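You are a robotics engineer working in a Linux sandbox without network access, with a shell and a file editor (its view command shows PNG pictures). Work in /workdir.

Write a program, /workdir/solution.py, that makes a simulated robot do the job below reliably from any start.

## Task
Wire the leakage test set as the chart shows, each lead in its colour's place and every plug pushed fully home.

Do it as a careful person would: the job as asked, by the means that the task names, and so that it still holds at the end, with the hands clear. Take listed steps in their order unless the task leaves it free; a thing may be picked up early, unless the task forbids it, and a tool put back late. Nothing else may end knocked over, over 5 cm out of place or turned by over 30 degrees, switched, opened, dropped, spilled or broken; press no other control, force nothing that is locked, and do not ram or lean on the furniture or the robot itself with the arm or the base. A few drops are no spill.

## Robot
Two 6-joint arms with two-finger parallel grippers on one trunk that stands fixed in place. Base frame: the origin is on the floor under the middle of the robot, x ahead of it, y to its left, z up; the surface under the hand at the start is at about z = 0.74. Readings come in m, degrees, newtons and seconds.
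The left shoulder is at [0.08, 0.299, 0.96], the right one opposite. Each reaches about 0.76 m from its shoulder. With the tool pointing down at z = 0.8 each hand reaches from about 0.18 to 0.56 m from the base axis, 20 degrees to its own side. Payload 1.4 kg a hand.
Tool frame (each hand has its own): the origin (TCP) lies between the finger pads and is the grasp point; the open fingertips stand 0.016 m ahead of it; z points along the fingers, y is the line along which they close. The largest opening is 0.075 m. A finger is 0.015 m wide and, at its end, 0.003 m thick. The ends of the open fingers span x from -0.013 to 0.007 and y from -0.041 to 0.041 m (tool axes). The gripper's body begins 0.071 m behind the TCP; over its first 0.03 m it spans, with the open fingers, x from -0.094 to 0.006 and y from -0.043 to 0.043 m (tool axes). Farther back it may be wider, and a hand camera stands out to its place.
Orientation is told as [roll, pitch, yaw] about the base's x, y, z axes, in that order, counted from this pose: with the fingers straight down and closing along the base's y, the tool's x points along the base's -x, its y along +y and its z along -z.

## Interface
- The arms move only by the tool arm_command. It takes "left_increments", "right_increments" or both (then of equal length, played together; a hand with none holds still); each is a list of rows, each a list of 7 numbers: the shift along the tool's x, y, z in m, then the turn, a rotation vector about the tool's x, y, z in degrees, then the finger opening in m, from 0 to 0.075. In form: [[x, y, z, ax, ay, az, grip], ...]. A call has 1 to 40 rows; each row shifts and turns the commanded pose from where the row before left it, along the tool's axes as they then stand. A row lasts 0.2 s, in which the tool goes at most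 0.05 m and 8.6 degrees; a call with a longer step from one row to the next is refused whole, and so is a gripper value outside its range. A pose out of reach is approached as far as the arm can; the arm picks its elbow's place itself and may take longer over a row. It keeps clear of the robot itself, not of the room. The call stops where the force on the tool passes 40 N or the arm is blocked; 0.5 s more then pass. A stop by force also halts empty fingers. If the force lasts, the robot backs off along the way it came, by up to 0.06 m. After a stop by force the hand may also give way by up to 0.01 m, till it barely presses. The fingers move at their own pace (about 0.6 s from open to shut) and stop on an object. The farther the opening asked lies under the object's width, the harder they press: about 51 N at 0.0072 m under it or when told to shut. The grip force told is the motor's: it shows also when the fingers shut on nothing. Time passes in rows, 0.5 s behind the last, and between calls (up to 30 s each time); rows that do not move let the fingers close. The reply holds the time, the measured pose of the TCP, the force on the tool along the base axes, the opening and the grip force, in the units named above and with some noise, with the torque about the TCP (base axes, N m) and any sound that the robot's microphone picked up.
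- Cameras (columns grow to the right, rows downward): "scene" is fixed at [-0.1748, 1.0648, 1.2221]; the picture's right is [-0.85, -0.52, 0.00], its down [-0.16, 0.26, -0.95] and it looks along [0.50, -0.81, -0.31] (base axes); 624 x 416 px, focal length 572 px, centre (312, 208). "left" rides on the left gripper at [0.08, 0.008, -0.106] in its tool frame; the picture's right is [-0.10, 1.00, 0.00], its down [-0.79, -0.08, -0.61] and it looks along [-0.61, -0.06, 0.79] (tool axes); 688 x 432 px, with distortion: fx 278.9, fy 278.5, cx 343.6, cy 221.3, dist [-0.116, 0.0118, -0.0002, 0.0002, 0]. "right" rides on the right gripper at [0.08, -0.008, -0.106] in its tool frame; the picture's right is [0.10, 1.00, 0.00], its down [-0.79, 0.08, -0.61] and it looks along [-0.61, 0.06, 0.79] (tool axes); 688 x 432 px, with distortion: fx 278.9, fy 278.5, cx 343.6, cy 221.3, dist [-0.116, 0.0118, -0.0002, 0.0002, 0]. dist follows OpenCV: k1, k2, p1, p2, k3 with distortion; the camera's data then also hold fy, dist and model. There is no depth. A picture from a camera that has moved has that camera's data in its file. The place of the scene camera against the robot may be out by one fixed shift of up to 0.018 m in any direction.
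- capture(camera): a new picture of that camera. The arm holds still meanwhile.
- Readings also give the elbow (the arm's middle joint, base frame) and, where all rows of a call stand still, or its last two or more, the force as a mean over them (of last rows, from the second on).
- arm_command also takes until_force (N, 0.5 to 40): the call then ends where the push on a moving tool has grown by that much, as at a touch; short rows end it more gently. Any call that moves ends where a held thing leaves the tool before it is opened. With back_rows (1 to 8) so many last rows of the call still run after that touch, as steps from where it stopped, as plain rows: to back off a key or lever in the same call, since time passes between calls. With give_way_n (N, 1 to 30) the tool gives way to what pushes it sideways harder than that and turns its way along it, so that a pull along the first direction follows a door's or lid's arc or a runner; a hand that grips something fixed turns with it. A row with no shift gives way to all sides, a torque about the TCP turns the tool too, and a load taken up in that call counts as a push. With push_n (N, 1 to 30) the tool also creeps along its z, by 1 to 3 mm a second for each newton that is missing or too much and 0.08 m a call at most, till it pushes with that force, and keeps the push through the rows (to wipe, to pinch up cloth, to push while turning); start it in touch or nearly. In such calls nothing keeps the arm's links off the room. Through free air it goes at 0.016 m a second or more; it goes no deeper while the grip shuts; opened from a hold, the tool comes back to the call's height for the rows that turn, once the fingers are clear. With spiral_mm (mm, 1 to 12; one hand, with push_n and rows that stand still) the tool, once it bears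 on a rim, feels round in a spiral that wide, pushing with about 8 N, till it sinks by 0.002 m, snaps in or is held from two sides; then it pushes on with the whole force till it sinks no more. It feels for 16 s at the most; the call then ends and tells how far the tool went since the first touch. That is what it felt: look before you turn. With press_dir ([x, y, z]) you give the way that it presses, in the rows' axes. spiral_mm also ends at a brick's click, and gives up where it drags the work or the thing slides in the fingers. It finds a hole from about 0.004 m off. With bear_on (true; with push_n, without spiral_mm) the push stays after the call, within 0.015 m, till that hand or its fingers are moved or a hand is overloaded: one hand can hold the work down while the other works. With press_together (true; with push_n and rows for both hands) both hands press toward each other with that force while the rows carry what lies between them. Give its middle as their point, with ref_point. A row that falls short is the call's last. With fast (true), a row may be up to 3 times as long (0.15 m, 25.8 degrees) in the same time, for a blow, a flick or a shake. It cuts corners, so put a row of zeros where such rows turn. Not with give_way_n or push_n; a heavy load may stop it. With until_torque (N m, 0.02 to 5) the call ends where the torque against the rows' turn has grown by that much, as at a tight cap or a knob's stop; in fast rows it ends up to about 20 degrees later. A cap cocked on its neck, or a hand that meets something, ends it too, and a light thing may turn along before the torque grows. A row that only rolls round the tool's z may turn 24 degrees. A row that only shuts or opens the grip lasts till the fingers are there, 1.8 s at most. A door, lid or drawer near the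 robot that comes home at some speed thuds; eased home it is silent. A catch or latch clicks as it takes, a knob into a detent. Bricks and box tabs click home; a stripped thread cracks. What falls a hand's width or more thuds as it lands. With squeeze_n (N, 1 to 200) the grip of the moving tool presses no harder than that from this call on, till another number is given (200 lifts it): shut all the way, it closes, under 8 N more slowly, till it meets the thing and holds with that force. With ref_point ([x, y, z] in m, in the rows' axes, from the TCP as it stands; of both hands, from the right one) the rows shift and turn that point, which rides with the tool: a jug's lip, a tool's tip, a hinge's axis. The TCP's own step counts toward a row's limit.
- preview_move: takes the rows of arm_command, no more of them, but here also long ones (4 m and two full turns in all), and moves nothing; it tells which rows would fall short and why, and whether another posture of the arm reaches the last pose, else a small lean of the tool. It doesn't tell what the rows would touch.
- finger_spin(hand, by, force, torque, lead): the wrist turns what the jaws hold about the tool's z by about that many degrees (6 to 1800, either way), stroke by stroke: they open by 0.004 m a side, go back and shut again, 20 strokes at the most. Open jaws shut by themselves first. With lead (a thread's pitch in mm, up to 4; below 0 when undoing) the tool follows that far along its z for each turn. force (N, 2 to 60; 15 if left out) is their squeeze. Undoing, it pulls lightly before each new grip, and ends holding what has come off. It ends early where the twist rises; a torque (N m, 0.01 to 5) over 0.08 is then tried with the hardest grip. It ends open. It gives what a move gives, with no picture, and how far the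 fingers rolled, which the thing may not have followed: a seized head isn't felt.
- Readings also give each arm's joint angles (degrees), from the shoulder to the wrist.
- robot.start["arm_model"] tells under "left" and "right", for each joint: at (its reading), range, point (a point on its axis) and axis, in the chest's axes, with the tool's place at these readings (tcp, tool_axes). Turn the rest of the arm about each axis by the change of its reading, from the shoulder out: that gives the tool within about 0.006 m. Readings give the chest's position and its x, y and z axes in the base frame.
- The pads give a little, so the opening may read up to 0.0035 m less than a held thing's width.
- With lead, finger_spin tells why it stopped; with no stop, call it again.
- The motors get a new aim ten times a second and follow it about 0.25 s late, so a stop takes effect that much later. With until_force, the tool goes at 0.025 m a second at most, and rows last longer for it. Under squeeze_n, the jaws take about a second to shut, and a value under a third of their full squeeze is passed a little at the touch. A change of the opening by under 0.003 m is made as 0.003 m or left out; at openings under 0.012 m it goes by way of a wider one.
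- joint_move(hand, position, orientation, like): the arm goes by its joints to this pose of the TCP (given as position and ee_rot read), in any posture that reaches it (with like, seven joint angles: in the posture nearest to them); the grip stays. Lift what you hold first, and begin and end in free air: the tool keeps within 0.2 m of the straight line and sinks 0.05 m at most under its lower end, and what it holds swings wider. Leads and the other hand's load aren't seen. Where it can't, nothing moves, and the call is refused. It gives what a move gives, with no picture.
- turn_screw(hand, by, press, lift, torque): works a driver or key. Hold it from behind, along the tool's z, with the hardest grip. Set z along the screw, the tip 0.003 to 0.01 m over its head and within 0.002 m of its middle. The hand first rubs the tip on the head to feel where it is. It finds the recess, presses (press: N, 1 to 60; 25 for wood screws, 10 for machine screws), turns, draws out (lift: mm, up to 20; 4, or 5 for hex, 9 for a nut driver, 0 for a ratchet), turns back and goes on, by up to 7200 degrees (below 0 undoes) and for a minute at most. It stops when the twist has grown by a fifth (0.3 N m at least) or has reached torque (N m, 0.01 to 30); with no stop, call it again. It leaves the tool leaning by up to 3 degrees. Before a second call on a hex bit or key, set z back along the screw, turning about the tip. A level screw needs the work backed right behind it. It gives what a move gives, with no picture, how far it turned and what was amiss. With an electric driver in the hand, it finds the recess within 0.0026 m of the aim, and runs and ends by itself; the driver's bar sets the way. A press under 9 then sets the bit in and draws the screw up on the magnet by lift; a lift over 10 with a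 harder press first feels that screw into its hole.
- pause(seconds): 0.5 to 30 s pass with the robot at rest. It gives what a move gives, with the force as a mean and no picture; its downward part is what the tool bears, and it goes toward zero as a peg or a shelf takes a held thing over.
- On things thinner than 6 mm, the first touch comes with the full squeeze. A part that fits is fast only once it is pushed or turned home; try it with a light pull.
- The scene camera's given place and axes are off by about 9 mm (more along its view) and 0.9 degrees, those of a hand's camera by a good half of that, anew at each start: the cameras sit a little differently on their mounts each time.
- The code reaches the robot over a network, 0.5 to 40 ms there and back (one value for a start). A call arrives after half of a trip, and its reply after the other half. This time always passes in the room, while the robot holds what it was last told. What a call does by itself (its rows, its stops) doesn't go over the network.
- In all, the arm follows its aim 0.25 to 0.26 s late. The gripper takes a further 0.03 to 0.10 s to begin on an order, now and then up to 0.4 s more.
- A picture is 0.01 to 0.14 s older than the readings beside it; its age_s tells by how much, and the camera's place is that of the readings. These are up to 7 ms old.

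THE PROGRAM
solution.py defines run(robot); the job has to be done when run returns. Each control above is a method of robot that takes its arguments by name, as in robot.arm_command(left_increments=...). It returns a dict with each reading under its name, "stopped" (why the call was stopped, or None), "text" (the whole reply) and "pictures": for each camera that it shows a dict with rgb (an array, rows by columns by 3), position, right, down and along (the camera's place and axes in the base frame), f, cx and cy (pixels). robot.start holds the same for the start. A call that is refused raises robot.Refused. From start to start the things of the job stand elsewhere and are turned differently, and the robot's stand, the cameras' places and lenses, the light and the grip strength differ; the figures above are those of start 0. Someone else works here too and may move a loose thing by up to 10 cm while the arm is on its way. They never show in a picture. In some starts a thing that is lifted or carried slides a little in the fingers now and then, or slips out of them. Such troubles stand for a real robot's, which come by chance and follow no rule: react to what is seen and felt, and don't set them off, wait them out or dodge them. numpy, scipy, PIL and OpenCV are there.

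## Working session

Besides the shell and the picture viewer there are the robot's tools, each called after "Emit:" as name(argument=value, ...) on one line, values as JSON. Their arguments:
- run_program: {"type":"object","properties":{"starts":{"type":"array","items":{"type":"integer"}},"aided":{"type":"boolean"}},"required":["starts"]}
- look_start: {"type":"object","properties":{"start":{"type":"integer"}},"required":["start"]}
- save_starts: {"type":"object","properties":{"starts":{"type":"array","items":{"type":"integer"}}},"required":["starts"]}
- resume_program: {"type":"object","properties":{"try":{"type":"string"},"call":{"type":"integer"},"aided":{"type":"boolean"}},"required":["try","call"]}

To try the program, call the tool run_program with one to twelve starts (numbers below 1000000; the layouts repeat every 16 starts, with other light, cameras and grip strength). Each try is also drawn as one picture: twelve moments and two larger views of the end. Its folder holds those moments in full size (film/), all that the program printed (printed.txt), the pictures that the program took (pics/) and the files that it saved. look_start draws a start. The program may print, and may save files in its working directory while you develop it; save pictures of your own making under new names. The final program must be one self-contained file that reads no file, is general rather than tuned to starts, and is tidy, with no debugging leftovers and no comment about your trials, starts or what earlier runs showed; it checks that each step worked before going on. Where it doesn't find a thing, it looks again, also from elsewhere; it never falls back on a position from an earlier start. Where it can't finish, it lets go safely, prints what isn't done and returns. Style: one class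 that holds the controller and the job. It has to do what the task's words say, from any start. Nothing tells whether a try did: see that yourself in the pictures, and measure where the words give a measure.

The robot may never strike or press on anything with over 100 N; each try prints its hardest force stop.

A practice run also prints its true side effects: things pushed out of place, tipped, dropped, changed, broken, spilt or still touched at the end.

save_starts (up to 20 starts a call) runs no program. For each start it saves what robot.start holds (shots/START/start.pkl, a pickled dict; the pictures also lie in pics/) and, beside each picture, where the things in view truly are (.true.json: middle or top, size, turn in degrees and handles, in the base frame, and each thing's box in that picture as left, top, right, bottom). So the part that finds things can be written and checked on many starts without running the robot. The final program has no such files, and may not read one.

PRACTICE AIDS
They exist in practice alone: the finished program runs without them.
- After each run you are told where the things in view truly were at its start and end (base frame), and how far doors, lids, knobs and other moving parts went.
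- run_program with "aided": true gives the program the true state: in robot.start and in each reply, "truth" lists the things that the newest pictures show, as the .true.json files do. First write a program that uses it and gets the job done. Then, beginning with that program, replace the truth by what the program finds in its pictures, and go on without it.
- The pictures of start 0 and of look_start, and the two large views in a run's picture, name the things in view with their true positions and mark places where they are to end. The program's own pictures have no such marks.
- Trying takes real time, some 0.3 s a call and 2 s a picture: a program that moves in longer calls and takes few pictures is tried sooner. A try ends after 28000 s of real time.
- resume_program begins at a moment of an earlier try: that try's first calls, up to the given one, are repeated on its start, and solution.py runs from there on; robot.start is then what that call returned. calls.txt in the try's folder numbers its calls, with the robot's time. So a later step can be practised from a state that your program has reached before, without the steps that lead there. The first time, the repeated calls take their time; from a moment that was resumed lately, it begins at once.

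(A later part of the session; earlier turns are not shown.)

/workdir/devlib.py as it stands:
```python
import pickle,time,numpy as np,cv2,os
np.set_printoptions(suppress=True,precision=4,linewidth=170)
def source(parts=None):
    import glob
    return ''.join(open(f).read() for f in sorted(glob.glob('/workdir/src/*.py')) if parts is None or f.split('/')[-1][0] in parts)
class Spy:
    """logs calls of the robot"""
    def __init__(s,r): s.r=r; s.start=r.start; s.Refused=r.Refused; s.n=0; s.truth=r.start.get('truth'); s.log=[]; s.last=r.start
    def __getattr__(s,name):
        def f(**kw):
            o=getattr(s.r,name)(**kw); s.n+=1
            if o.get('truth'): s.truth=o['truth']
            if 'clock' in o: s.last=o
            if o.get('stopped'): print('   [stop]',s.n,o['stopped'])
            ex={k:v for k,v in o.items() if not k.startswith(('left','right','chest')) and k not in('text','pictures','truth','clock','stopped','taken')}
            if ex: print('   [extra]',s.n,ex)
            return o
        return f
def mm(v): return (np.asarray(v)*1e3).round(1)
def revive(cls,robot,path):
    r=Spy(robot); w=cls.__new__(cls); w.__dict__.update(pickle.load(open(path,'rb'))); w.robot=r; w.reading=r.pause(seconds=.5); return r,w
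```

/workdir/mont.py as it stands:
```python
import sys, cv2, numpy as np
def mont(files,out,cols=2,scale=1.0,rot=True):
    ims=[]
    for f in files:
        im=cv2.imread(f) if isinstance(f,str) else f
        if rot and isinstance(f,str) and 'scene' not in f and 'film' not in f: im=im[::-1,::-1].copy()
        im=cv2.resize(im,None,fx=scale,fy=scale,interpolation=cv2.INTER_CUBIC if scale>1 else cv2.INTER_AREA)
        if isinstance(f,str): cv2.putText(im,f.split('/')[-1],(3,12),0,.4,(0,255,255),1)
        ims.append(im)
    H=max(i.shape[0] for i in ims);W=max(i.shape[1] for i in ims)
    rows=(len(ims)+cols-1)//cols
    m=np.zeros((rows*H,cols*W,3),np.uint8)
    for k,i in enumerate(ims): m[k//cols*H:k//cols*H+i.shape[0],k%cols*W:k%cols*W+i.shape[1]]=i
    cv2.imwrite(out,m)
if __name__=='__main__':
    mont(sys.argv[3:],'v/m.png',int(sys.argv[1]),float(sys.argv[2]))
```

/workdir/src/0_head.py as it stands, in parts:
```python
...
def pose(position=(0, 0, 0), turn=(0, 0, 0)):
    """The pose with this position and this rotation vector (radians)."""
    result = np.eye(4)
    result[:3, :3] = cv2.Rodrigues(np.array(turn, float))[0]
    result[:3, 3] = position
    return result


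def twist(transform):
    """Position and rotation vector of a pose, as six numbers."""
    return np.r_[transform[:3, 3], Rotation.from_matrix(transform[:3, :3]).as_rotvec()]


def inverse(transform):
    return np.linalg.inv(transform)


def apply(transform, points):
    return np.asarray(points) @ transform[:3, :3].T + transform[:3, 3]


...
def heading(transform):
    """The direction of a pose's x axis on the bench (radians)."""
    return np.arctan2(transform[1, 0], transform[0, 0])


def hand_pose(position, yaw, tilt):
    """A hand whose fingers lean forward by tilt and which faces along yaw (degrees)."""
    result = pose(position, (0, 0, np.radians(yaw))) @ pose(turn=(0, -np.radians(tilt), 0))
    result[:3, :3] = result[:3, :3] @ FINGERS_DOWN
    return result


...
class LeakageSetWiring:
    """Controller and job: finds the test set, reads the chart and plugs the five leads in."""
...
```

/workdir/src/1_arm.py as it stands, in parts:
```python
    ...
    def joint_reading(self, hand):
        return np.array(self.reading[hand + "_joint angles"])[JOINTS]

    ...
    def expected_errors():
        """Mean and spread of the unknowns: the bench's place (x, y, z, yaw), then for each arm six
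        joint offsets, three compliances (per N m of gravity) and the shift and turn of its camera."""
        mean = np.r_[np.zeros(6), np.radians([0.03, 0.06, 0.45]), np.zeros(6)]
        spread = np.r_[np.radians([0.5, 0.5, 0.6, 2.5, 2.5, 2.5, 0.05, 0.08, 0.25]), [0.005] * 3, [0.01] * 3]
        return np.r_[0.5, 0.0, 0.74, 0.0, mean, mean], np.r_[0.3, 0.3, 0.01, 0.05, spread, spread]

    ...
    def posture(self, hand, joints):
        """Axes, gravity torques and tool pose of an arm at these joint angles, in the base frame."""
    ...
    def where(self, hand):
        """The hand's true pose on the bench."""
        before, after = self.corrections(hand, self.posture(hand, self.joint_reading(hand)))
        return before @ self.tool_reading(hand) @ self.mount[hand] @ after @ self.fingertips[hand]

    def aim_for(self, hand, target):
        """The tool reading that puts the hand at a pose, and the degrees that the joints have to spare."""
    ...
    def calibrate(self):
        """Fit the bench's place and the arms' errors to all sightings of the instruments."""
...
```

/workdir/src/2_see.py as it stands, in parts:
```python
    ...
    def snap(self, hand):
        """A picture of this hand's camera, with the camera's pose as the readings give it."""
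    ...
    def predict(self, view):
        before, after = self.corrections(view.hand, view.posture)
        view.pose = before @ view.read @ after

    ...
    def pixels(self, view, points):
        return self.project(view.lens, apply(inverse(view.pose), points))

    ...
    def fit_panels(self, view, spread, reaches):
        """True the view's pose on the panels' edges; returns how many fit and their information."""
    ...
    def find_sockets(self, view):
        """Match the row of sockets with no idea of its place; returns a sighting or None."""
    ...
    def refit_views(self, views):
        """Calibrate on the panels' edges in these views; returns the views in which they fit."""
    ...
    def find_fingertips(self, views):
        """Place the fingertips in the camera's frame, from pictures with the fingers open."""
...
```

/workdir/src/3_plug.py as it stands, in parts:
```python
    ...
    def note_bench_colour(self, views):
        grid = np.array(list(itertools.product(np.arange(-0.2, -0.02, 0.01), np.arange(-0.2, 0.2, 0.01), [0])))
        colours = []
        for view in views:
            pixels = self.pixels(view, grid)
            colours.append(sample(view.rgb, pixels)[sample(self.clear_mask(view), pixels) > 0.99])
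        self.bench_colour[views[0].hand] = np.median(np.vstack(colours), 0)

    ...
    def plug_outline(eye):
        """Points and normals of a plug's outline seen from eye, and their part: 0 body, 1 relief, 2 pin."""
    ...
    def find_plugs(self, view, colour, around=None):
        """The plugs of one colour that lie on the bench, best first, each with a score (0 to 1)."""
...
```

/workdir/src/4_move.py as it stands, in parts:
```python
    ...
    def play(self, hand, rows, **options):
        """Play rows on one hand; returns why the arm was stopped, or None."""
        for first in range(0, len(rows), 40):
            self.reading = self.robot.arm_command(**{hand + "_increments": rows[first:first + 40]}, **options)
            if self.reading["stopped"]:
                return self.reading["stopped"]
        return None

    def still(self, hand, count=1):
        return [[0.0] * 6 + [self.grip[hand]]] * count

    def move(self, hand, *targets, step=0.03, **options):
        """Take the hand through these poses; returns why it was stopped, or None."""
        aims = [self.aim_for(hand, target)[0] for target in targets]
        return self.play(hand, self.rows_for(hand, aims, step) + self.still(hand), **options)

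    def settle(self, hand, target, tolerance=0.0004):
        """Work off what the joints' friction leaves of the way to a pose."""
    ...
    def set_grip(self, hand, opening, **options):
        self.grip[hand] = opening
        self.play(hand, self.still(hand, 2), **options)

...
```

Emit:
resume_program(try="004_start1", call=51, aided=true)

```text
start 1: the program ran to its end; ended at 66 s after 18 calls; force stops 0; side effects: none; picture: runs/007_start1/film.png
truly, at the start (base frame, m): blue test lead middle [0.349, 0.356, 0.743]; blue banana plug middle [0.469, 0.356, 0.747], turned -102.0 degrees; blue banana plug middle [0.46, 0.311, 0.747], turned -102.0 degrees; black test lead middle [0.353, 0.21, 0.743]; black banana plug middle [0.466, 0.249, 0.747], turned -82.0 degrees; black banana plug middle [0.473, 0.204, 0.747], turned -82.0 degrees; green test lead middle [0.375, 0.12, 0.743]; green banana plug middle [0.491, 0.15, 0.747], turned -86.0 degrees; green banana plug middle [0.494, 0.104, 0.747], turned -86.0 degrees; red test lead middle [0.297, 0.001, 0.745]; red banana plug middle [0.398, 0.066, 0.747], turned -66.0 degrees; red banana plug middle [0.416, 0.022, 0.747], turned -72.0 degrees; yellow test lead middle [0.332, 0.001, 0.743]; yellow banana plug middle [0.444, -0.042, 0.747], turned -122.0 degrees; yellow banana plug middle [0.42, -0.081, 0.747], turned -121.0 degrees; dial panel middle [0.38, -0.388, 0.768], turned -90.0 degrees
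truly, at the end (base frame, m): blue test lead middle [0.349, 0.356, 0.743]; blue banana plug middle [0.469, 0.356, 0.747], turned -102.0 degrees; blue banana plug middle [0.46, 0.311, 0.747], turned -102.0 degrees; black test lead middle [0.353, 0.21, 0.743]; black banana plug middle [0.466, 0.249, 0.747], turned -82.0 degrees; black banana plug middle [0.473, 0.204, 0.747], turned -82.0 degrees; green test lead middle [0.397, 0.154, 0.753]; green banana plug middle [0.532, 0.193, 0.78], turned -90.0 degrees; green banana plug middle [0.494, 0.104, 0.747], turned -87.0 degrees; red test lead middle [0.297, 0.001, 0.745]; red banana plug middle [0.398, 0.066, 0.747], turned -66.0 degrees; red banana plug middle [0.416, 0.022, 0.747], turned -72.0 degrees; yellow test lead middle [0.332, 0.001, 0.743]; yellow banana plug middle [0.444, -0.042, 0.747], turned -122.0 degrees; yellow banana plug middle [0.42, -0.081, 0.747], turned -121.0 degrees; dial panel middle [0.38, -0.388, 0.768], turned -90.0 degrees
0 [0.  0.3 0.2] [-40.9  66.7  35. ] [ 0.1  0.2 -0. ] [-3.17  0.58  0.35] [-0.02, -0.05, 0.08] [-0.1 -0.   0.2 -0.2 -0.  -0. ] ([0.517, 0.193, 0.78], 1.0, 91) 
3 [ 0.   0.6 -1. ] [-39.2  67.   35.2] [ 0.3 -0.1 -0.2] [-4.9   0.35 -2.04] [-0.02, 0.17, -0.01] [-0.2 -0.2  0.1 -3.   0.7  0.1] ([0.518, 0.193, 0.78], 1.0, 91) 
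6 [ 0.   0.4 -3. ] [-36.4  67.   35.3] [-0.1 -0.4 -0.1] [-6.65 -0.24 -3.25] [-0.01, 0.2, -0.01] [-0.1 -0.2 -0.2 -5.1  1.7  0.1] ([0.52, 0.193, 0.78], 1.0, 91) 
9 [ 0.   0.6 -5.1] [-30.4  66.9  35.3] [ 0.3 -1.   0.1] [-9.51  0.25 -3.49] [-0.04, 0.13, -0.01] [-0.3 -0.6  0.2 -7.2  1.4 -0.2] ([0.526, 0.193, 0.78], 1.0, 91) 
12 [ 0.   0.9 -4. ] [-27.4  67.2  35.1] [ 0.5 -0.4  0. ] [-15.56   0.63   1.8 ] [0.0, -0.07, -0.03] [ -0.4  -0.3  -0.  -10.1   2.   -0.1] ([0.528, 0.193, 0.78], 1.0, 91) 
   [extra] 9 {'heard': 'snap'}
14 [ 0.   0.1 -3.7] [-22.2  67.4  35.8] [ 0.5 -0.6  0. ] [-12.13  -1.43   0.44] [0.03, 0.07, -0.05] [ -0.4  -0.6  -0.  -12.1   2.7  -0.1] ([0.532, 0.193, 0.78], 1.0, 91) 
16 [ 0.   0.9 -2. ] [-21.4  67.2  36.4] [ 0.3  0.4 -0.2] [-21.45   1.36   2.91] [-0.05, -0.19, -0.08] [ -0.5  -0.5  -0.1 -15.7   2.8   0.1] ([0.533, 0.193, 0.78], 0.0, 90) 
18 [ 0.  -0.3 -2.2] [-20.5  67.8  37.3] [ 0.3  0.3 -0.3] [-17.77  -1.94  -0.36] [0.03, 0.04, -0.09] [ -0.5  -0.6  -0.5 -18.1   4.1   0. ] ([0.533, 0.193, 0.78], 0.0, 89) 
20 [ 0.   0.4 -2.5] [-19.8  66.8  37.8] [ 0.2  0.4 -0.3] [-23.49   1.08  -0.49] [-0.05, 0.03, -0.05] [ -0.5  -0.6  -0.6 -20.3   3.5   0.3] ([0.532, 0.193, 0.78], 0.0, 89) 
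   [stop] 14 stopped in row 4 (left hand): the arm was blocked; the commanded pose is now the measured one
   [extra] 14 {'stops so far': 1, 'stopped in row 4 (left hand)': 'the arm was blocked; the commanded pose is now the measured one'}
   [extra] 15 {'stops so far': 1}
[([0.532, 0.193, 0.78], 0.0, 90), ([0.494, 0.104, 0.747], 3.0, 90)]
   [extra] 17 {'stops so far': 1}
[([0.532, 0.193, 0.78], 0.0, 90), ([0.494, 0.104, 0.747], 3.0, 90)]
```

```bash
cd /workdir; cat > k2.py <<'E'
from devlib import *
exec(source('01234'))
w=LeakageSetWiring.__new__(LeakageSetWiring); w.__dict__.update(pickle.load(open('runs/004_start1/state.pkl','rb')))
print(np.array(w.arm['left']['range'])[JOINTS].tolist())
w.errors=w.expected_errors()[0]; w.errors[:4]=0,0,.74,0
w.fingertips['left']=inverse(w.mount['left'])@pose(FINGERTIPS)
ys=np.arange(.4,-.31,-.05); print('y   ',(ys*100).round().astype(int))
for x in(.49,.54):
  for t in(15,27,33):
    print('ins',x,t,[int(w.aim_for('left',hand_pose((x-.025,y,.035),0,t))[1]) for y in ys])
for x in(.30,.38,.46):
  for yaw in(-135,-90,-45,0,45,90,135):
    print('pick',x,yaw,[int(w.aim_for('left',hand_pose((x,y,.002),yaw,27))[1]) for y in ys])
E
python3 k2.py
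python3 - <<'E'
import json,glob
for s in range(16):
    T=json.load(open(glob.glob(f'/workdir/shots/{s}/**/*scene*.true.json',recursive=True)[0]))
    T=T if isinstance(T,list) else T['things']
    if s==0: print(set(t['name'] for t in T))
    print(s,[(t['name'][:3],int(t['centre'][0]*1e3),int(t['centre'][1]*1e3),int(t['yaw']+90)) for t in T if 'banana' in t['name']][::2])
E
```

```text
[[-148.0, 173.0], [-88.0, 118.0], [2.0, 175.0], [-88.0, 88.0], [2.0, 178.0], [-118.0, 118.0]]
y    [ 40  35  30  25  20  15  10   5   0  -5 -10 -15 -20 -25 -30]
ins 0.49 15 [57, 59, 59, 59, 57, 54, 50, 45, 38, 25, -90, -90, -90, -90, -90]
ins 0.49 27 [62, 59, 58, 59, 62, 67, 70, 64, 58, 49, 35, -90, -90, -90, -90]
ins 0.49 33 [54, 51, 50, 51, 54, 59, 67, 69, 67, 59, 47, -90, -90, -90, -90]
ins 0.54 15 [49, 51, 52, 51, 49, 46, 42, 34, 15, -90, -90, -90, -90, -90, -90]
ins 0.54 27 [71, 73, 73, 73, 71, 68, 64, 58, 50, 37, -90, -90, -90, -90, -90]
ins 0.54 33 [68, 65, 64, 65, 68, 73, 73, 69, 61, 52, -90, -90, -90, -90, -90]
pick 0.3 -135 [-44, -35, -25, -15, -4, 5, 14, 22, 28, 34, 38, 37, 19, -90, -90]
pick 0.3 -90 [-4, 5, 18, 31, 32, 34, 39, 46, 55, 66, 72, 65, 55, 13, -90]
pick 0.3 -45 [32, 25, 21, 20, 21, 26, 32, 41, 51, 62, 75, 66, 56, 19, -90]
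pick 0.3 0 [21, 17, 15, 17, 21, 28, 37, 47, 59, 61, 57, 46, 29, -90, -90]
pick 0.3 45 [21, 20, 21, 25, 32, 34, 26, 19, 14, 10, 7, -90, -90, -90, -90]
pick 0.3 90 [32, 31, 18, 5, -4, -13, -20, -25, -29, -33, -35, -90, -90, -90, -90]
pick 0.3 135 [-4, -15, -25, -35, -44, -51, -57, -62, -67, -70, -90, -90, -90, -90, -90]
pick 0.38 -135 [-39, -32, -24, -16, -8, 0, 7, 14, 20, 25, 26, -90, -90, -90, -90]
pick 0.38 -90 [2, 10, 20, 30, 40, 49, 57, 64, 67, 65, 60, 52, 19, -90, -90]
pick 0.38 -45 [49, 43, 40, 39, 40, 44, 49, 57, 66, 73, 66, 58, 34, -90, -90]
pick 0.38 0 [39, 35, 34, 35, 39, 44, 52, 61, 68, 62, 53, 40, -90, -90, -90]
pick 0.38 45 [40, 39, 40, 43, 49, 43, 36, 29, 24, 20, 13, -90, -90, -90, -90]
pick 0.38 90 [40, 30, 20, 10, 2, -5, -11, -17, -21, -25, -90, -90, -90, -90, -90]
pick 0.38 135 [-8, -16, -24, -32, -39, -45, -51, -56, -60, -90, -90, -90, -90, -90, -90]
pick 0.46 -135 [-36, -30, -23, -17, -10, -3, 2, 8, 14, -90, -90, -90, -90, -90, -90]
pick 0.46 -90 [6, 14, 22, 30, 37, 45, 52, 56, 54, 50, 42, -90, -90, -90, -90]
pick 0.46 -45 [57, 64, 61, 60, 61, 65, 70, 74, 69, 63, 54, 25, -90, -90, -90]
pick 0.46 0 [59, 56, 55, 56, 59, 64, 71, 70, 63, 55, 42, -90, -90, -90, -90]
pick 0.46 45 [61, 60, 61, 64, 57, 49, 43, 37, 32, 14, -90, -90, -90, -90, -90]
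pick 0.46 90 [37, 30, 22, 14, 6, 0, -5, -10, -90, -90, -90, -90, -90, -90, -90]
pick 0.46 135 [-10, -17, -23, -30, -36, -41, -46, -90, -90, -90, -90, -90, -90, -90, -90]
{'dial panel', 'black test lead', 'red test lead', 'yellow test lead', 'yellow banana plug', 'blue test lead', 'green test lead', 'blue banana plug', 'black banana plug', 'red banana plug', 'green banana plug'}
0 [('blu', 475, 361, 18), ('bla', 404, 253, -7), ('gre', 420, 159, 3), ('red', 456, 43, -35), ('yel', 406, -42, -9)]
1 [('blu', 469, 356, -12), ('bla', 466, 249, 8), ('gre', 491, 150, 4), ('red', 398, 66, 24), ('yel', 444, -42, -32)]
2 [('blu', 392, 296, 32), ('bla', 439, 193, -29), ('gre', 415, 94, -17), ('red', 417, -9, -4), ('yel', 395, -98, 22)]
3 [('blu', 421, 189, 9), ('bla', 422, 100, 1), ('gre', 472, 0, 13), ('red', 432, -90, 16), ('yel', 440, -211, -12)]
4 [('blu', 418, 270, 32), ('bla', 391, 147, 19), ('gre', 420, 50, -22), ('red', 446, -43, -19), ('yel', 421, -159, -29)]
5 [('blu', 388, 364, -25), ('bla', 437, 266, -33), ('gre', 382, 157, -17), ('red', 426, 41, -21), ('yel', 408, -70, 1)]
6 [('blu', 450, 270, 24), ('bla', 491, 178, 7), ('gre', 417, 72, 18), ('red', 417, -54, 13), ('yel', 481, -157, 12)]
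7 [('blu', 339, 351, 22), ('bla', 364, 254, -11), ('gre', 376, 151, 4), ('red', 387, 63, -10), ('yel', 422, -43, 2)]
8 [('blu', 406, 260, 29), ('bla', 395, 155, 11), ('gre', 496, 81, 3), ('red', 469, -23, 16), ('yel', 482, -116, 16)]
9 [('blu', 493, 275, -3), ('bla', 411, 155, -20), ('gre', 456, 38, 24), ('red', 483, -61, 3), ('yel', 425, -158, 0)]
10 [('blu', 435, 195, -10), ('bla', 433, 114, 1), ('gre', 407, -16, -7), ('red', 425, -103, 12), ('yel', 379, -190, -13)]
11 [('blu', 437, 210, -18), ('bla', 408, 99, 14), ('gre', 418, 5, 18), ('red', 427, -114, 12), ('yel', 398, -222, 0)]
12 [('blu', 376, 328, 1), ('bla', 422, 193, -8), ('gre', 414, 100, 27), ('red', 382, -3, 2), ('yel', 409, -111, -6)]
13 [('blu', 360, 264, -2), ('bla', 382, 160, 27), ('gre', 365, 61, 0), ('red', 394, -55, 28), ('yel', 359, -144, -14)]
14 [('blu', 484, 222, 1), ('bla', 399, 95, -1), ('gre', 470, -3, 8), ('red', 397, -81, 14), ('yel', 439, -200, -11)]
15 [('blu', 391, 136, 19), ('bla', 496, 129, -6), ('gre', 471, 32, 3), ('red', 475, -113, -22), ('yel', 459, -264, -10)]
```

```bash
cd /workdir; cat t1.py; ls runs; export OMP_NUM_THREADS=1; time python3 t1.py 2>&1 | tail -40 | cut -c1-260
```

```text
import pickle,sys,time,numpy as np,cv2
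np.set_printoptions(suppress=True,precision=4,linewidth=170)
exec(''.join(open(f'src/{f}.py').read() for f in('0_head','1_arm','2_see','3_plug')))
class Rob:
    def capture(s,camera): return {'pictures':{camera:s.pic}}
for st,o in ((1,[.540,.128,.74]),(6,[.54,.028,.74]),(13,[.49,.028,.74])):
  L=pickle.load(open(f'runs/003_start{st}/log.pkl','rb')); r=Rob(); r.start=pickle.load(open(f'shots/{st}/start.pkl','rb'))
  w=LeakageSetWiring(r)
  for h,ks in(('left',range(12)),('right',range(12,24))):
    t0=time.time(); V=[]
    for k in ks:
        r.pic=L[k]['pic']; w.reading=L[k]['read']; v=w.snap(h); V.append(v)
        if k%12 in(0,1,2,5,8):
            s=w.find_sockets(v)
            if s: w.sightings.append(s)
    n=len(w.sightings); w.calibrate(); ok=w.find_fingertips([V[1],V[3],V[6]])
    for v in V: v.maps={}
    good=w.refit_views(V); w.note_bench_colour(good)
    print(st,h,n,len(good),ok,'row',w.errors[:4],'tips',(twist(inverse(inverse(w.mount[h])@pose(FINGERTIPS))@w.fingertips[h])[:3]*1e3).round(1),'mount',(w.errors[13:16] if h=='left' else w.errors[28:31])*1e3@w.mount[h][:3,:3].T,round(time.time()-t0,1))
    E=[];S=[];FP=[]
    for k in (0,2,4,5,6,8,10,11):
        v=V[k]; w.predict(v); w.fit_panels(v,np.r_[[0.0015]*3,[0.005]*3],(4,3,2))
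        for c in HUES:
            T=[(np.array(t['centre'])-o,np.radians(t['yaw']+90)) for t in L[0]['truth'] if t['name']==c+' banana plug']
            for p in w.find_plugs(v,c):
                e=min((np.r_[(apply(p.pose,[.0085,0,0])-c_)*1e3,np.degrees(heading(p.pose)-y)] for c_,y in T),key=lambda e:np.linalg.norm(e[:3]))
                if np.linalg.norm(e[:3])<8 and abs(e[3])<20: E.append(e);S.append((c=='black',p.score))
                else: FP.append((k,c,round(p.score,2),p.pose[:2,3].round(2),e.round()))
    E=np.array(E);S=np.array(S);print('  n',len(E),'black',S[:,0].sum(),'mean',E.mean(0).round(1),'sd',E.std(0).round(1),'score',np.percentile(S[:,1],[5,25,50]).round(2),S[S[:,0]>0,1].round(2),'FP',len(FP),sorted([f[2] for f in FP])[-6:],round(time.time()-t0,1))
002_start1
003_start1
003_start13
003_start6
004_start1
005_start1
006_start1
007_start1
1 left 4 10 True row [0.5538 0.1384 0.7341 0.0131] tips [ 2.3 -3.6  0.8] mount [-0.4803  4.7708 -1.8534] 2.5
  n 55 black 10.0 mean [ 0.7  0.2 -0.1  0. ] sd [0.6 1.4 0.1 1.1] score [0.57 0.83 0.94] [0.78 0.69 0.76 0.59 0.56 0.71 0.51 0.61 0.54 0.58] FP 41 [np.float64(0.68), np.float64(0.69), np.float64(0.72), np.float64(0.73), np.float64(0.73), np.float64(0.79)] 7.1
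1 right 14 10 True row [ 0.5486  0.1248  0.7344 -0.01  ] tips [-6.9 -0.7  1.1] mount [ 5.9528  3.5671 -1.6113] 2.7
  n 59 black 10.0 mean [ 0.5  1.3 -0.1 -0. ] sd [0.7 1.6 0.1 0.8] score [0.55 0.87 0.96] [0.76 0.74 0.67 0.62 0.49 0.78 0.6  0.55 0.49 0.49] FP 35 [np.float64(0.63), np.float64(0.64), np.float64(0.67), np.float64(0.68), np.float64(0.7), np.float64(0.75)] 7.7
6 left 4 10 True row [0.5408 0.037  0.736  0.0132] tips [-4.3  0.1  5.5] mount [ 5.7291 -0.4083 -6.5905] 2.3
  n 58 black 10.0 mean [ 0.6  0.2 -0.   0.2] sd [0.4 0.9 0.1 0.7] score [0.61 0.84 0.96] [0.81 0.74 0.81 0.66 0.64 0.62 0.6  0.61 0.7  0.61] FP 39 [np.float64(0.68), np.float64(0.71), np.float64(0.74), np.float64(0.74), np.float64(0.75), np.float64(0.79)] 7.0
6 right 14 10 True row [0.539  0.0347 0.7361 0.0075] tips [ 5.5  1.1 -6.1] mount [-3.3441  0.4775  3.7935] 2.6
  n 61 black 9.0 mean [ 0.8  0.8 -0.1  0.6] sd [0.7 2.  0.1 2.6] score [0.56 0.85 0.94] [0.66 0.6  0.56 0.46 0.46 0.73 0.69 0.52 0.56] FP 37 [np.float64(0.59), np.float64(0.6), np.float64(0.61), np.float64(0.62), np.float64(0.63), np.float64(0.64)] 6.9
13 left 2 9 True row [ 0.4813  0.0274  0.7374 -0.0038] tips [ 1.1  3.9 -3.4] mount [-0.64   -4.0006  1.1182] 1.8
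  n 62 black 13.0 mean [ 0.7 -0.1 -0.   0.1] sd [0.5 1.4 0.1 0.7] score [0.63 0.83 0.94] [0.93 0.91 0.95 0.91 0.7  0.63 0.67 0.6  0.85 0.66 0.89 0.82 0.57] FP 35 [np.float64(0.64), np.float64(0.65), np.float64(0.67), np.float64(0.68), np.float64(0.72), np.floa
13 right 12 11 True row [0.4837 0.0289 0.7373 0.0029] tips [-0.2 -3.4 -5.8] mount [0.2896 3.1177 2.629 ] 2.2
  n 57 black 9.0 mean [ 0.5  0.5  0.  -0.2] sd [0.4 1.3 0.1 0.9] score [0.64 0.85 0.94] [0.94 0.92 0.72 0.63 0.59 0.77 0.65 0.64 0.65] FP 47 [np.float64(0.58), np.float64(0.61), np.float64(0.61), np.float64(0.62), np.float64(0.65), np.float64(0.65)] 7.2
real	0m42.495s
user	0m44.267s
sys	0m1.418s
```

```bash
cd /workdir; export OMP_NUM_THREADS=1; cat > t2.py <<'E'
import pickle,sys,time,numpy as np,cv2
from mont import mont
np.set_printoptions(suppress=True,precision=3,linewidth=170)
exec(''.join(open(f'src/{f}.py').read() for f in('0_head','1_arm','2_see','3_plug')))
class Rob:
    def capture(s,camera): return {'pictures':{camera:s.pic}}
crops=[]
for st,o in ((1,[.540,.128,.74]),(6,[.54,.028,.74]),(13,[.49,.028,.74])):
  L=pickle.load(open(f'runs/003_start{st}/log.pkl','rb')); r=Rob(); r.start=pickle.load(open(f'shots/{st}/start.pkl','rb'))
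  w=LeakageSetWiring(r)
  for h,ks in(('left',range(12)),('right',range(12,24))):
    V=[]
    for k in ks:
        r.pic=L[k]['pic']; w.reading=L[k]['read']; v=w.snap(h); V.append(v)
        if k%12 in(0,1,2,5,8):
            s=w.find_sockets(v)
            if s: w.sightings.append(s)
    n=len(w.sightings); w.calibrate(); ok=w.find_fingertips([V[1],V[3],V[6]])
    for v in V: v.maps={}
    good=w.refit_views(V); w.note_bench_colour(good)
    for k in (0,2,4,5,6,8,10,11):
        v=V[k]; w.predict(v); w.fit_panels(v,np.r_[[0.0015]*3,[0.005]*3],(4,3,2))
        for c in HUES:
            T=[(np.array(t['centre'])-o,np.radians(t['yaw']+90)) for t in L[0]['truth'] if t['name']==c+' banana plug']
            for p in w.find_plugs(v,c):
                e=min((np.r_[(apply(p.pose,[.0085,0,0])-c_)*1e3,np.degrees(heading(p.pose)-y)] for c_,y in T),key=lambda e:np.linalg.norm(e[:3]))
                if not(np.linalg.norm(e[:3])<8 and abs(e[3])<20):
                    im=cv2.resize(np.asarray(v.lens['rgb'])[...,::-1],None,fx=2,fy=2); pts=w.plug_outline(apply(inverse(p.pose),v.pose[:3,3]))[0]
                    for u in w.pixels(v,apply(p.pose,pts)): cv2.circle(im,tuple((u*2+.5).astype(int)),1,(255,0,255),-1)
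                    u=w.pixels(v,p.pose[:3,3])*2; cr=cv2.getRectSubPix(im,(170,130),tuple(map(float,u)))[::-1,::-1].copy()
                    cv2.putText(cr,'%s %.2f %d,%d'%(c,p.score,*(p.pose[:2,3]*1e3)),(2,12),0,.4,(255,255,255),1); crops.append((p.score,cr))
crops.sort(key=lambda c:-c[0]); print(len(crops)); mont([c[1] for c in crops[:56]],'v/m.png',8,1.0)
E
python3 t2.py
```

```text
234
```

View /workdir/v/m.png

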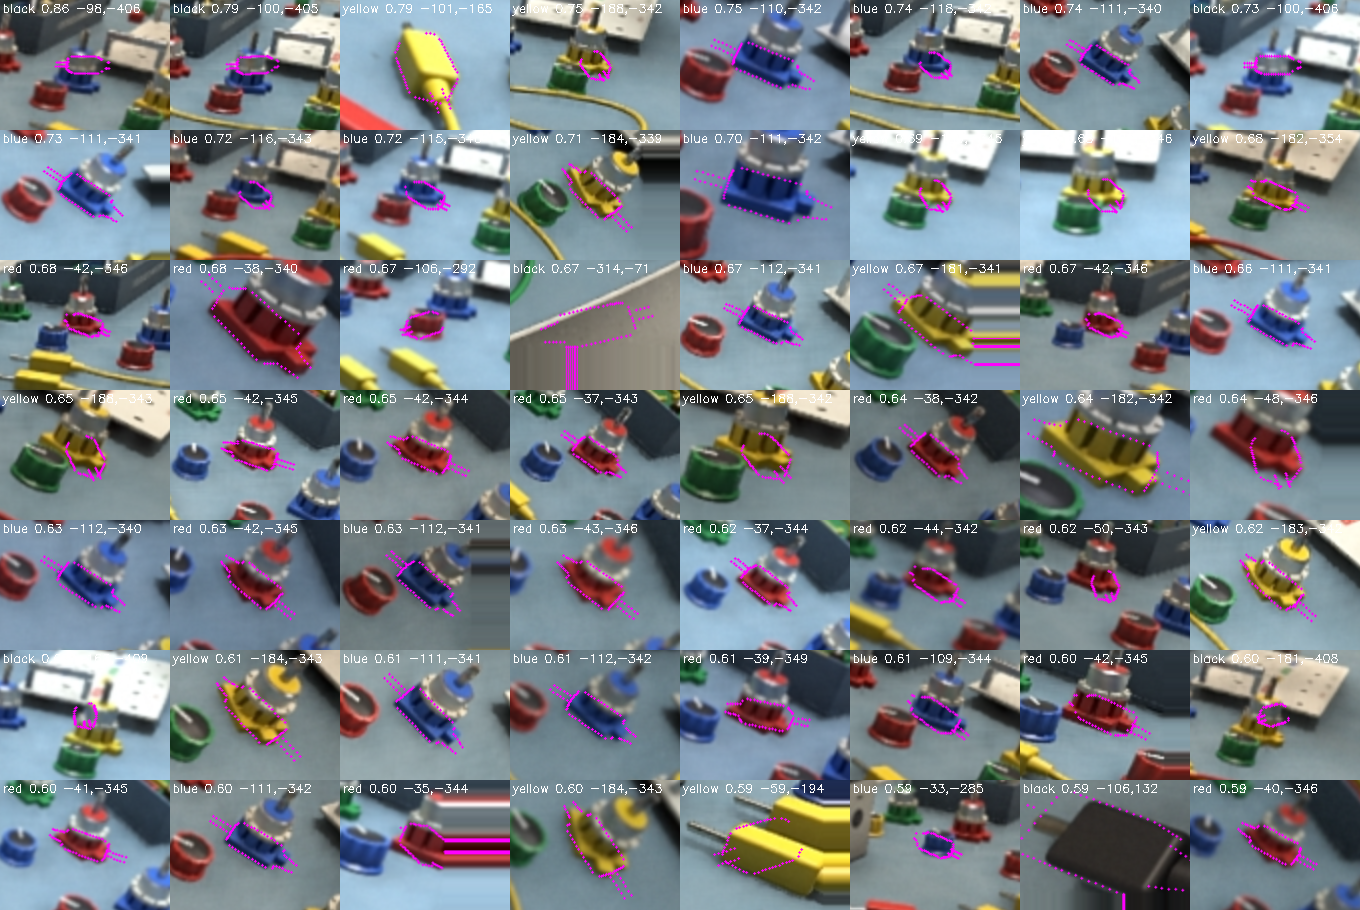

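```bash
cd /workdir; cat > solution.py <<'E'
import sys; sys.path.insert(0,'/workdir')
from devlib import *
exec(source('01234'))
def run(robot):
    r,w=revive(LeakageSetWiring,robot,'/workdir/runs/004_start1/state.pkl'); h='left'; col='green'; w.grip[h]=0.
    def tr(c): return [(t['centre'],t['yaw']+90,t['tilt']) for t in r.truth if t['name']==c+' banana plug']
    K=np.array([250,300,200,14,12,8.]); H=w.where(h)
    for dy,dz in ((0,0),(1.5,0),(2.5,0),(3.5,0),(-1.5,0),(-2.5,0),(-3.5,0),(0,1.5),(0,2.5),(0,3.5),(0,-1.5),(0,-2.5),(0,-3.5),(6,0)):
        t=pose((0,dy/1e3,dz/1e3))@H; w.move(h,t,step=.004); w.settle(h,t,.0003); r.capture(camera='left'); a=tr(col)[0]
        q0=w.joint_reading(h); p0=w.posture(h,q0); h0=w.where(h); cmd=p0.tool.copy()
        pt=p0.tool[:3,3]+[0.02,0,-0.008]; J=np.c_[np.cross(p0.axes,pt-p0.points),p0.axes].T; out=[]
        for s,F in [(.004,0),(.008,0),(.008,2),(.008,4),(.008,0),(0,0)]:
            q=q0+np.degrees(np.linalg.solve(J,[s,0,0,0,0,0])+J[:3].T@[F,0,-.3*F]/K)
            new=w.posture(h,q).tool; t=twist(inverse(cmd)@new); cmd=new
            w.play(h,[np.r_[t[:3],np.degrees(t[3:]),0].tolist()]+w.still(h,2))
            out.append(mm(w.where(h)[:3,3]-H[:3,3]))
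            if F==4: r.capture(camera='left'); b=tr(col)[0]; f=w.reading[h+'_mean force']
        print(mm(h0[:3,3]-H[:3,3]),*out[1:4],a,b,f)
    w.move(h,pose((-.04,0,.04))@H); w.set_grip(h,.075)
    for x,y,z,t in((-.1,0,.22,55),(-.05,.05,.25,45),(-.12,.05,.28,60),(-.0,0.05,.25,50)):
        g=hand_pose((x,y,z),0,t); print(w.aim_for(h,g)[1]); w.move(h,g); r.capture(camera='left')
E
```

```text
(no output)
```

Emit:
resume_program(try="004_start1", call=51, aided=true)

```text
start 1: the program ran to its end; ended at 246 s after 216 calls; force stops 0; side effects: none; picture: runs/008_start1/film.png
truly, at the start (base frame, m): blue test lead middle [0.349, 0.356, 0.743]; blue banana plug middle [0.469, 0.356, 0.747], turned -102.0 degrees; blue banana plug middle [0.46, 0.311, 0.747], turned -102.0 degrees; black test lead middle [0.353, 0.21, 0.743]; black banana plug middle [0.466, 0.249, 0.747], turned -82.0 degrees; black banana plug middle [0.473, 0.204, 0.747], turned -82.0 degrees; green test lead middle [0.375, 0.12, 0.743]; green banana plug middle [0.491, 0.15, 0.747], turned -86.0 degrees; green banana plug middle [0.494, 0.104, 0.747], turned -86.0 degrees; red test lead middle [0.297, 0.001, 0.745]; red banana plug middle [0.398, 0.066, 0.747], turned -66.0 degrees; red banana plug middle [0.416, 0.022, 0.747], turned -72.0 degrees; yellow test lead middle [0.332, 0.001, 0.743]; yellow banana plug middle [0.444, -0.042, 0.747], turned -122.0 degrees; yellow banana plug middle [0.42, -0.081, 0.747], turned -121.0 degrees; dial panel middle [0.38, -0.388, 0.768], turned -90.0 degrees
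truly, at the end (base frame, m): blue test lead middle [0.349, 0.356, 0.743]; blue banana plug middle [0.469, 0.356, 0.747], turned -102.0 degrees; blue banana plug middle [0.46, 0.311, 0.747], turned -102.0 degrees; black test lead middle [0.353, 0.21, 0.743]; black banana plug middle [0.466, 0.249, 0.747], turned -82.0 degrees; black banana plug middle [0.473, 0.204, 0.747], turned -82.0 degrees; green test lead middle [0.38, 0.149, 0.745]; green banana plug middle [0.502, 0.184, 0.747], turned -85.0 degrees; green banana plug middle [0.494, 0.104, 0.747], turned -94.0 degrees; red test lead middle [0.297, 0.001, 0.745]; red banana plug middle [0.398, 0.066, 0.747], turned -66.0 degrees; red banana plug middle [0.416, 0.022, 0.747], turned -72.0 degrees; yellow test lead middle [0.332, 0.001, 0.743]; yellow banana plug middle [0.444, -0.042, 0.747], turned -122.0 degrees; yellow banana plug middle [0.42, -0.081, 0.747], turned -121.0 degrees; dial panel middle [0.38, -0.388, 0.768], turned -90.0 degrees
[0. 0. 0.] [ 7.4 -0.4 -0.1] [ 9.4 -0.8 -0. ] [11.6 -0.2 -0.1] ([0.51, 0.193, 0.78], 1.0, 91) ([0.521, 0.193, 0.78], 1.0, 91) [-4.46, 0.67, -1.89]
[-0.2  1.   0.2] [ 6.5  1.6 -0.4] [ 8.9  0.2 -0.4] [11.  -0.  -0.6] ([0.51, 0.195, 0.781], 1.0, 91) ([0.52, 0.193, 0.779], 1.0, 91) [-5.3, 0.78, -2.19]
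[-0.2  2.4 -0.1] [5.4 2.6 0.6] [5.9 2.3 1.1] [6.8 2.7 1.5] ([0.51, 0.197, 0.78], 1.0, 91) ([0.516, 0.195, 0.781], 1.0, 90) [-7.15, 0.79, 0.36]
[-0.2  3.2  0.4] [5.5 3.7 1.1] [6.1 3.9 0.9] [6.8 3.4 1.3] ([0.51, 0.198, 0.78], 1.0, 91) ([0.515, 0.196, 0.781], 1.0, 91) [-4.62, 0.58, -0.47]
[ 0.2 -0.4 -0.5] [ 7.1 -0.8 -0.7] [ 9.9 -0.9 -0.4] [10.9 -0.6 -0.2] ([0.51, 0.192, 0.779], 1.0, 90) ([0.52, 0.193, 0.78], 1.0, 91) [-4.96, 0.64, -1.62]
[ 0.1 -2.3 -0.3] [ 5.8 -2.  -0.3] [ 7.9 -0.8  0.3] [ 8.4 -1.3  0.6] ([0.51, 0.192, 0.78], 1.0, 91) ([0.517, 0.193, 0.78], 1.0, 91) [-3.98, 0.84, -2.52]
[ 0.2 -3.4  0.1] [ 5.5 -2.9  1.2] [ 6.3 -2.7  0.5] [ 7.  -2.6  1.1] ([0.511, 0.192, 0.78], 1.0, 91) ([0.515, 0.19, 0.781], 1.0, 90) [-6.71, 0.24, -1.01]
[ 0.4 -0.3  1.8] [ 5.8 -0.2  1.5] [ 7.1 -0.3  1.2] [ 8.5 -0.   0.7] ([0.51, 0.193, 0.782], 1.0, 91) ([0.517, 0.193, 0.78], 1.0, 91) [-5.7, 0.24, -1.21]
[ 0.6 -0.1  2.8] [5.6 0.3 2.4] [6.1 0.3 2.7] [6.7 0.7 3.3] ([0.511, 0.195, 0.783], 1.0, 91) ([0.515, 0.193, 0.783], 1.0, 90) [-3.76, -0.59, -0.27]
[-0.2  0.1  3.6] [6.1 0.3 2.5] [6.6 0.6 2.8] [6.9 0.8 3.1] ([0.51, 0.194, 0.784], 1.0, 91) ([0.515, 0.193, 0.783], 1.0, 90) [-6.73, 0.22, -0.88]
[-0.3  0.  -1.4] [ 7.  -1.  -1.2] [ 7.4 -0.1 -1.2] [10.  -0.3  0. ] ([0.51, 0.195, 0.779], 1.0, 91) ([0.519, 0.193, 0.78], 1.0, 91) [-3.14, 0.6, -0.32]
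[ 1.  -1.1 -1.4] [ 7.2 -0.2 -1.4] [ 8.8 -1.2 -0.4] [11.4 -0.4 -0.8] ([0.511, 0.193, 0.779], 1.0, 91) ([0.521, 0.193, 0.779], 1.0, 91) [-2.51, 0.13, 0.93]
[ 0.4  0.  -3.3] [ 5.8  0.3 -3.5] [ 6.3  0.5 -3.7] [ 6.8  0.5 -3.3] ([0.51, 0.194, 0.777], 1.0, 91) ([0.515, 0.193, 0.776], 1.0, 90) [-7.74, 0.84, -0.07]
[-0.4  5.8 -0.4] [ 5.3  5.8 -1.4] [ 6.3  6.3 -1.5] [ 6.6  6.1 -1.3] ([0.51, 0.2, 0.78], 1.0, 91) ([0.516, 0.199, 0.778], 1.0, 90) [-5.4, 0.41, -0.11]
55.164673044270685
55.883252285480765
51.93561085969456
62.43832236404745
```

```bash
cd /workdir; python3 mont.py 2 1.0 $(ls runs/008_start1/pics/*left.png | tail -4)
```

```text
(no output)
```

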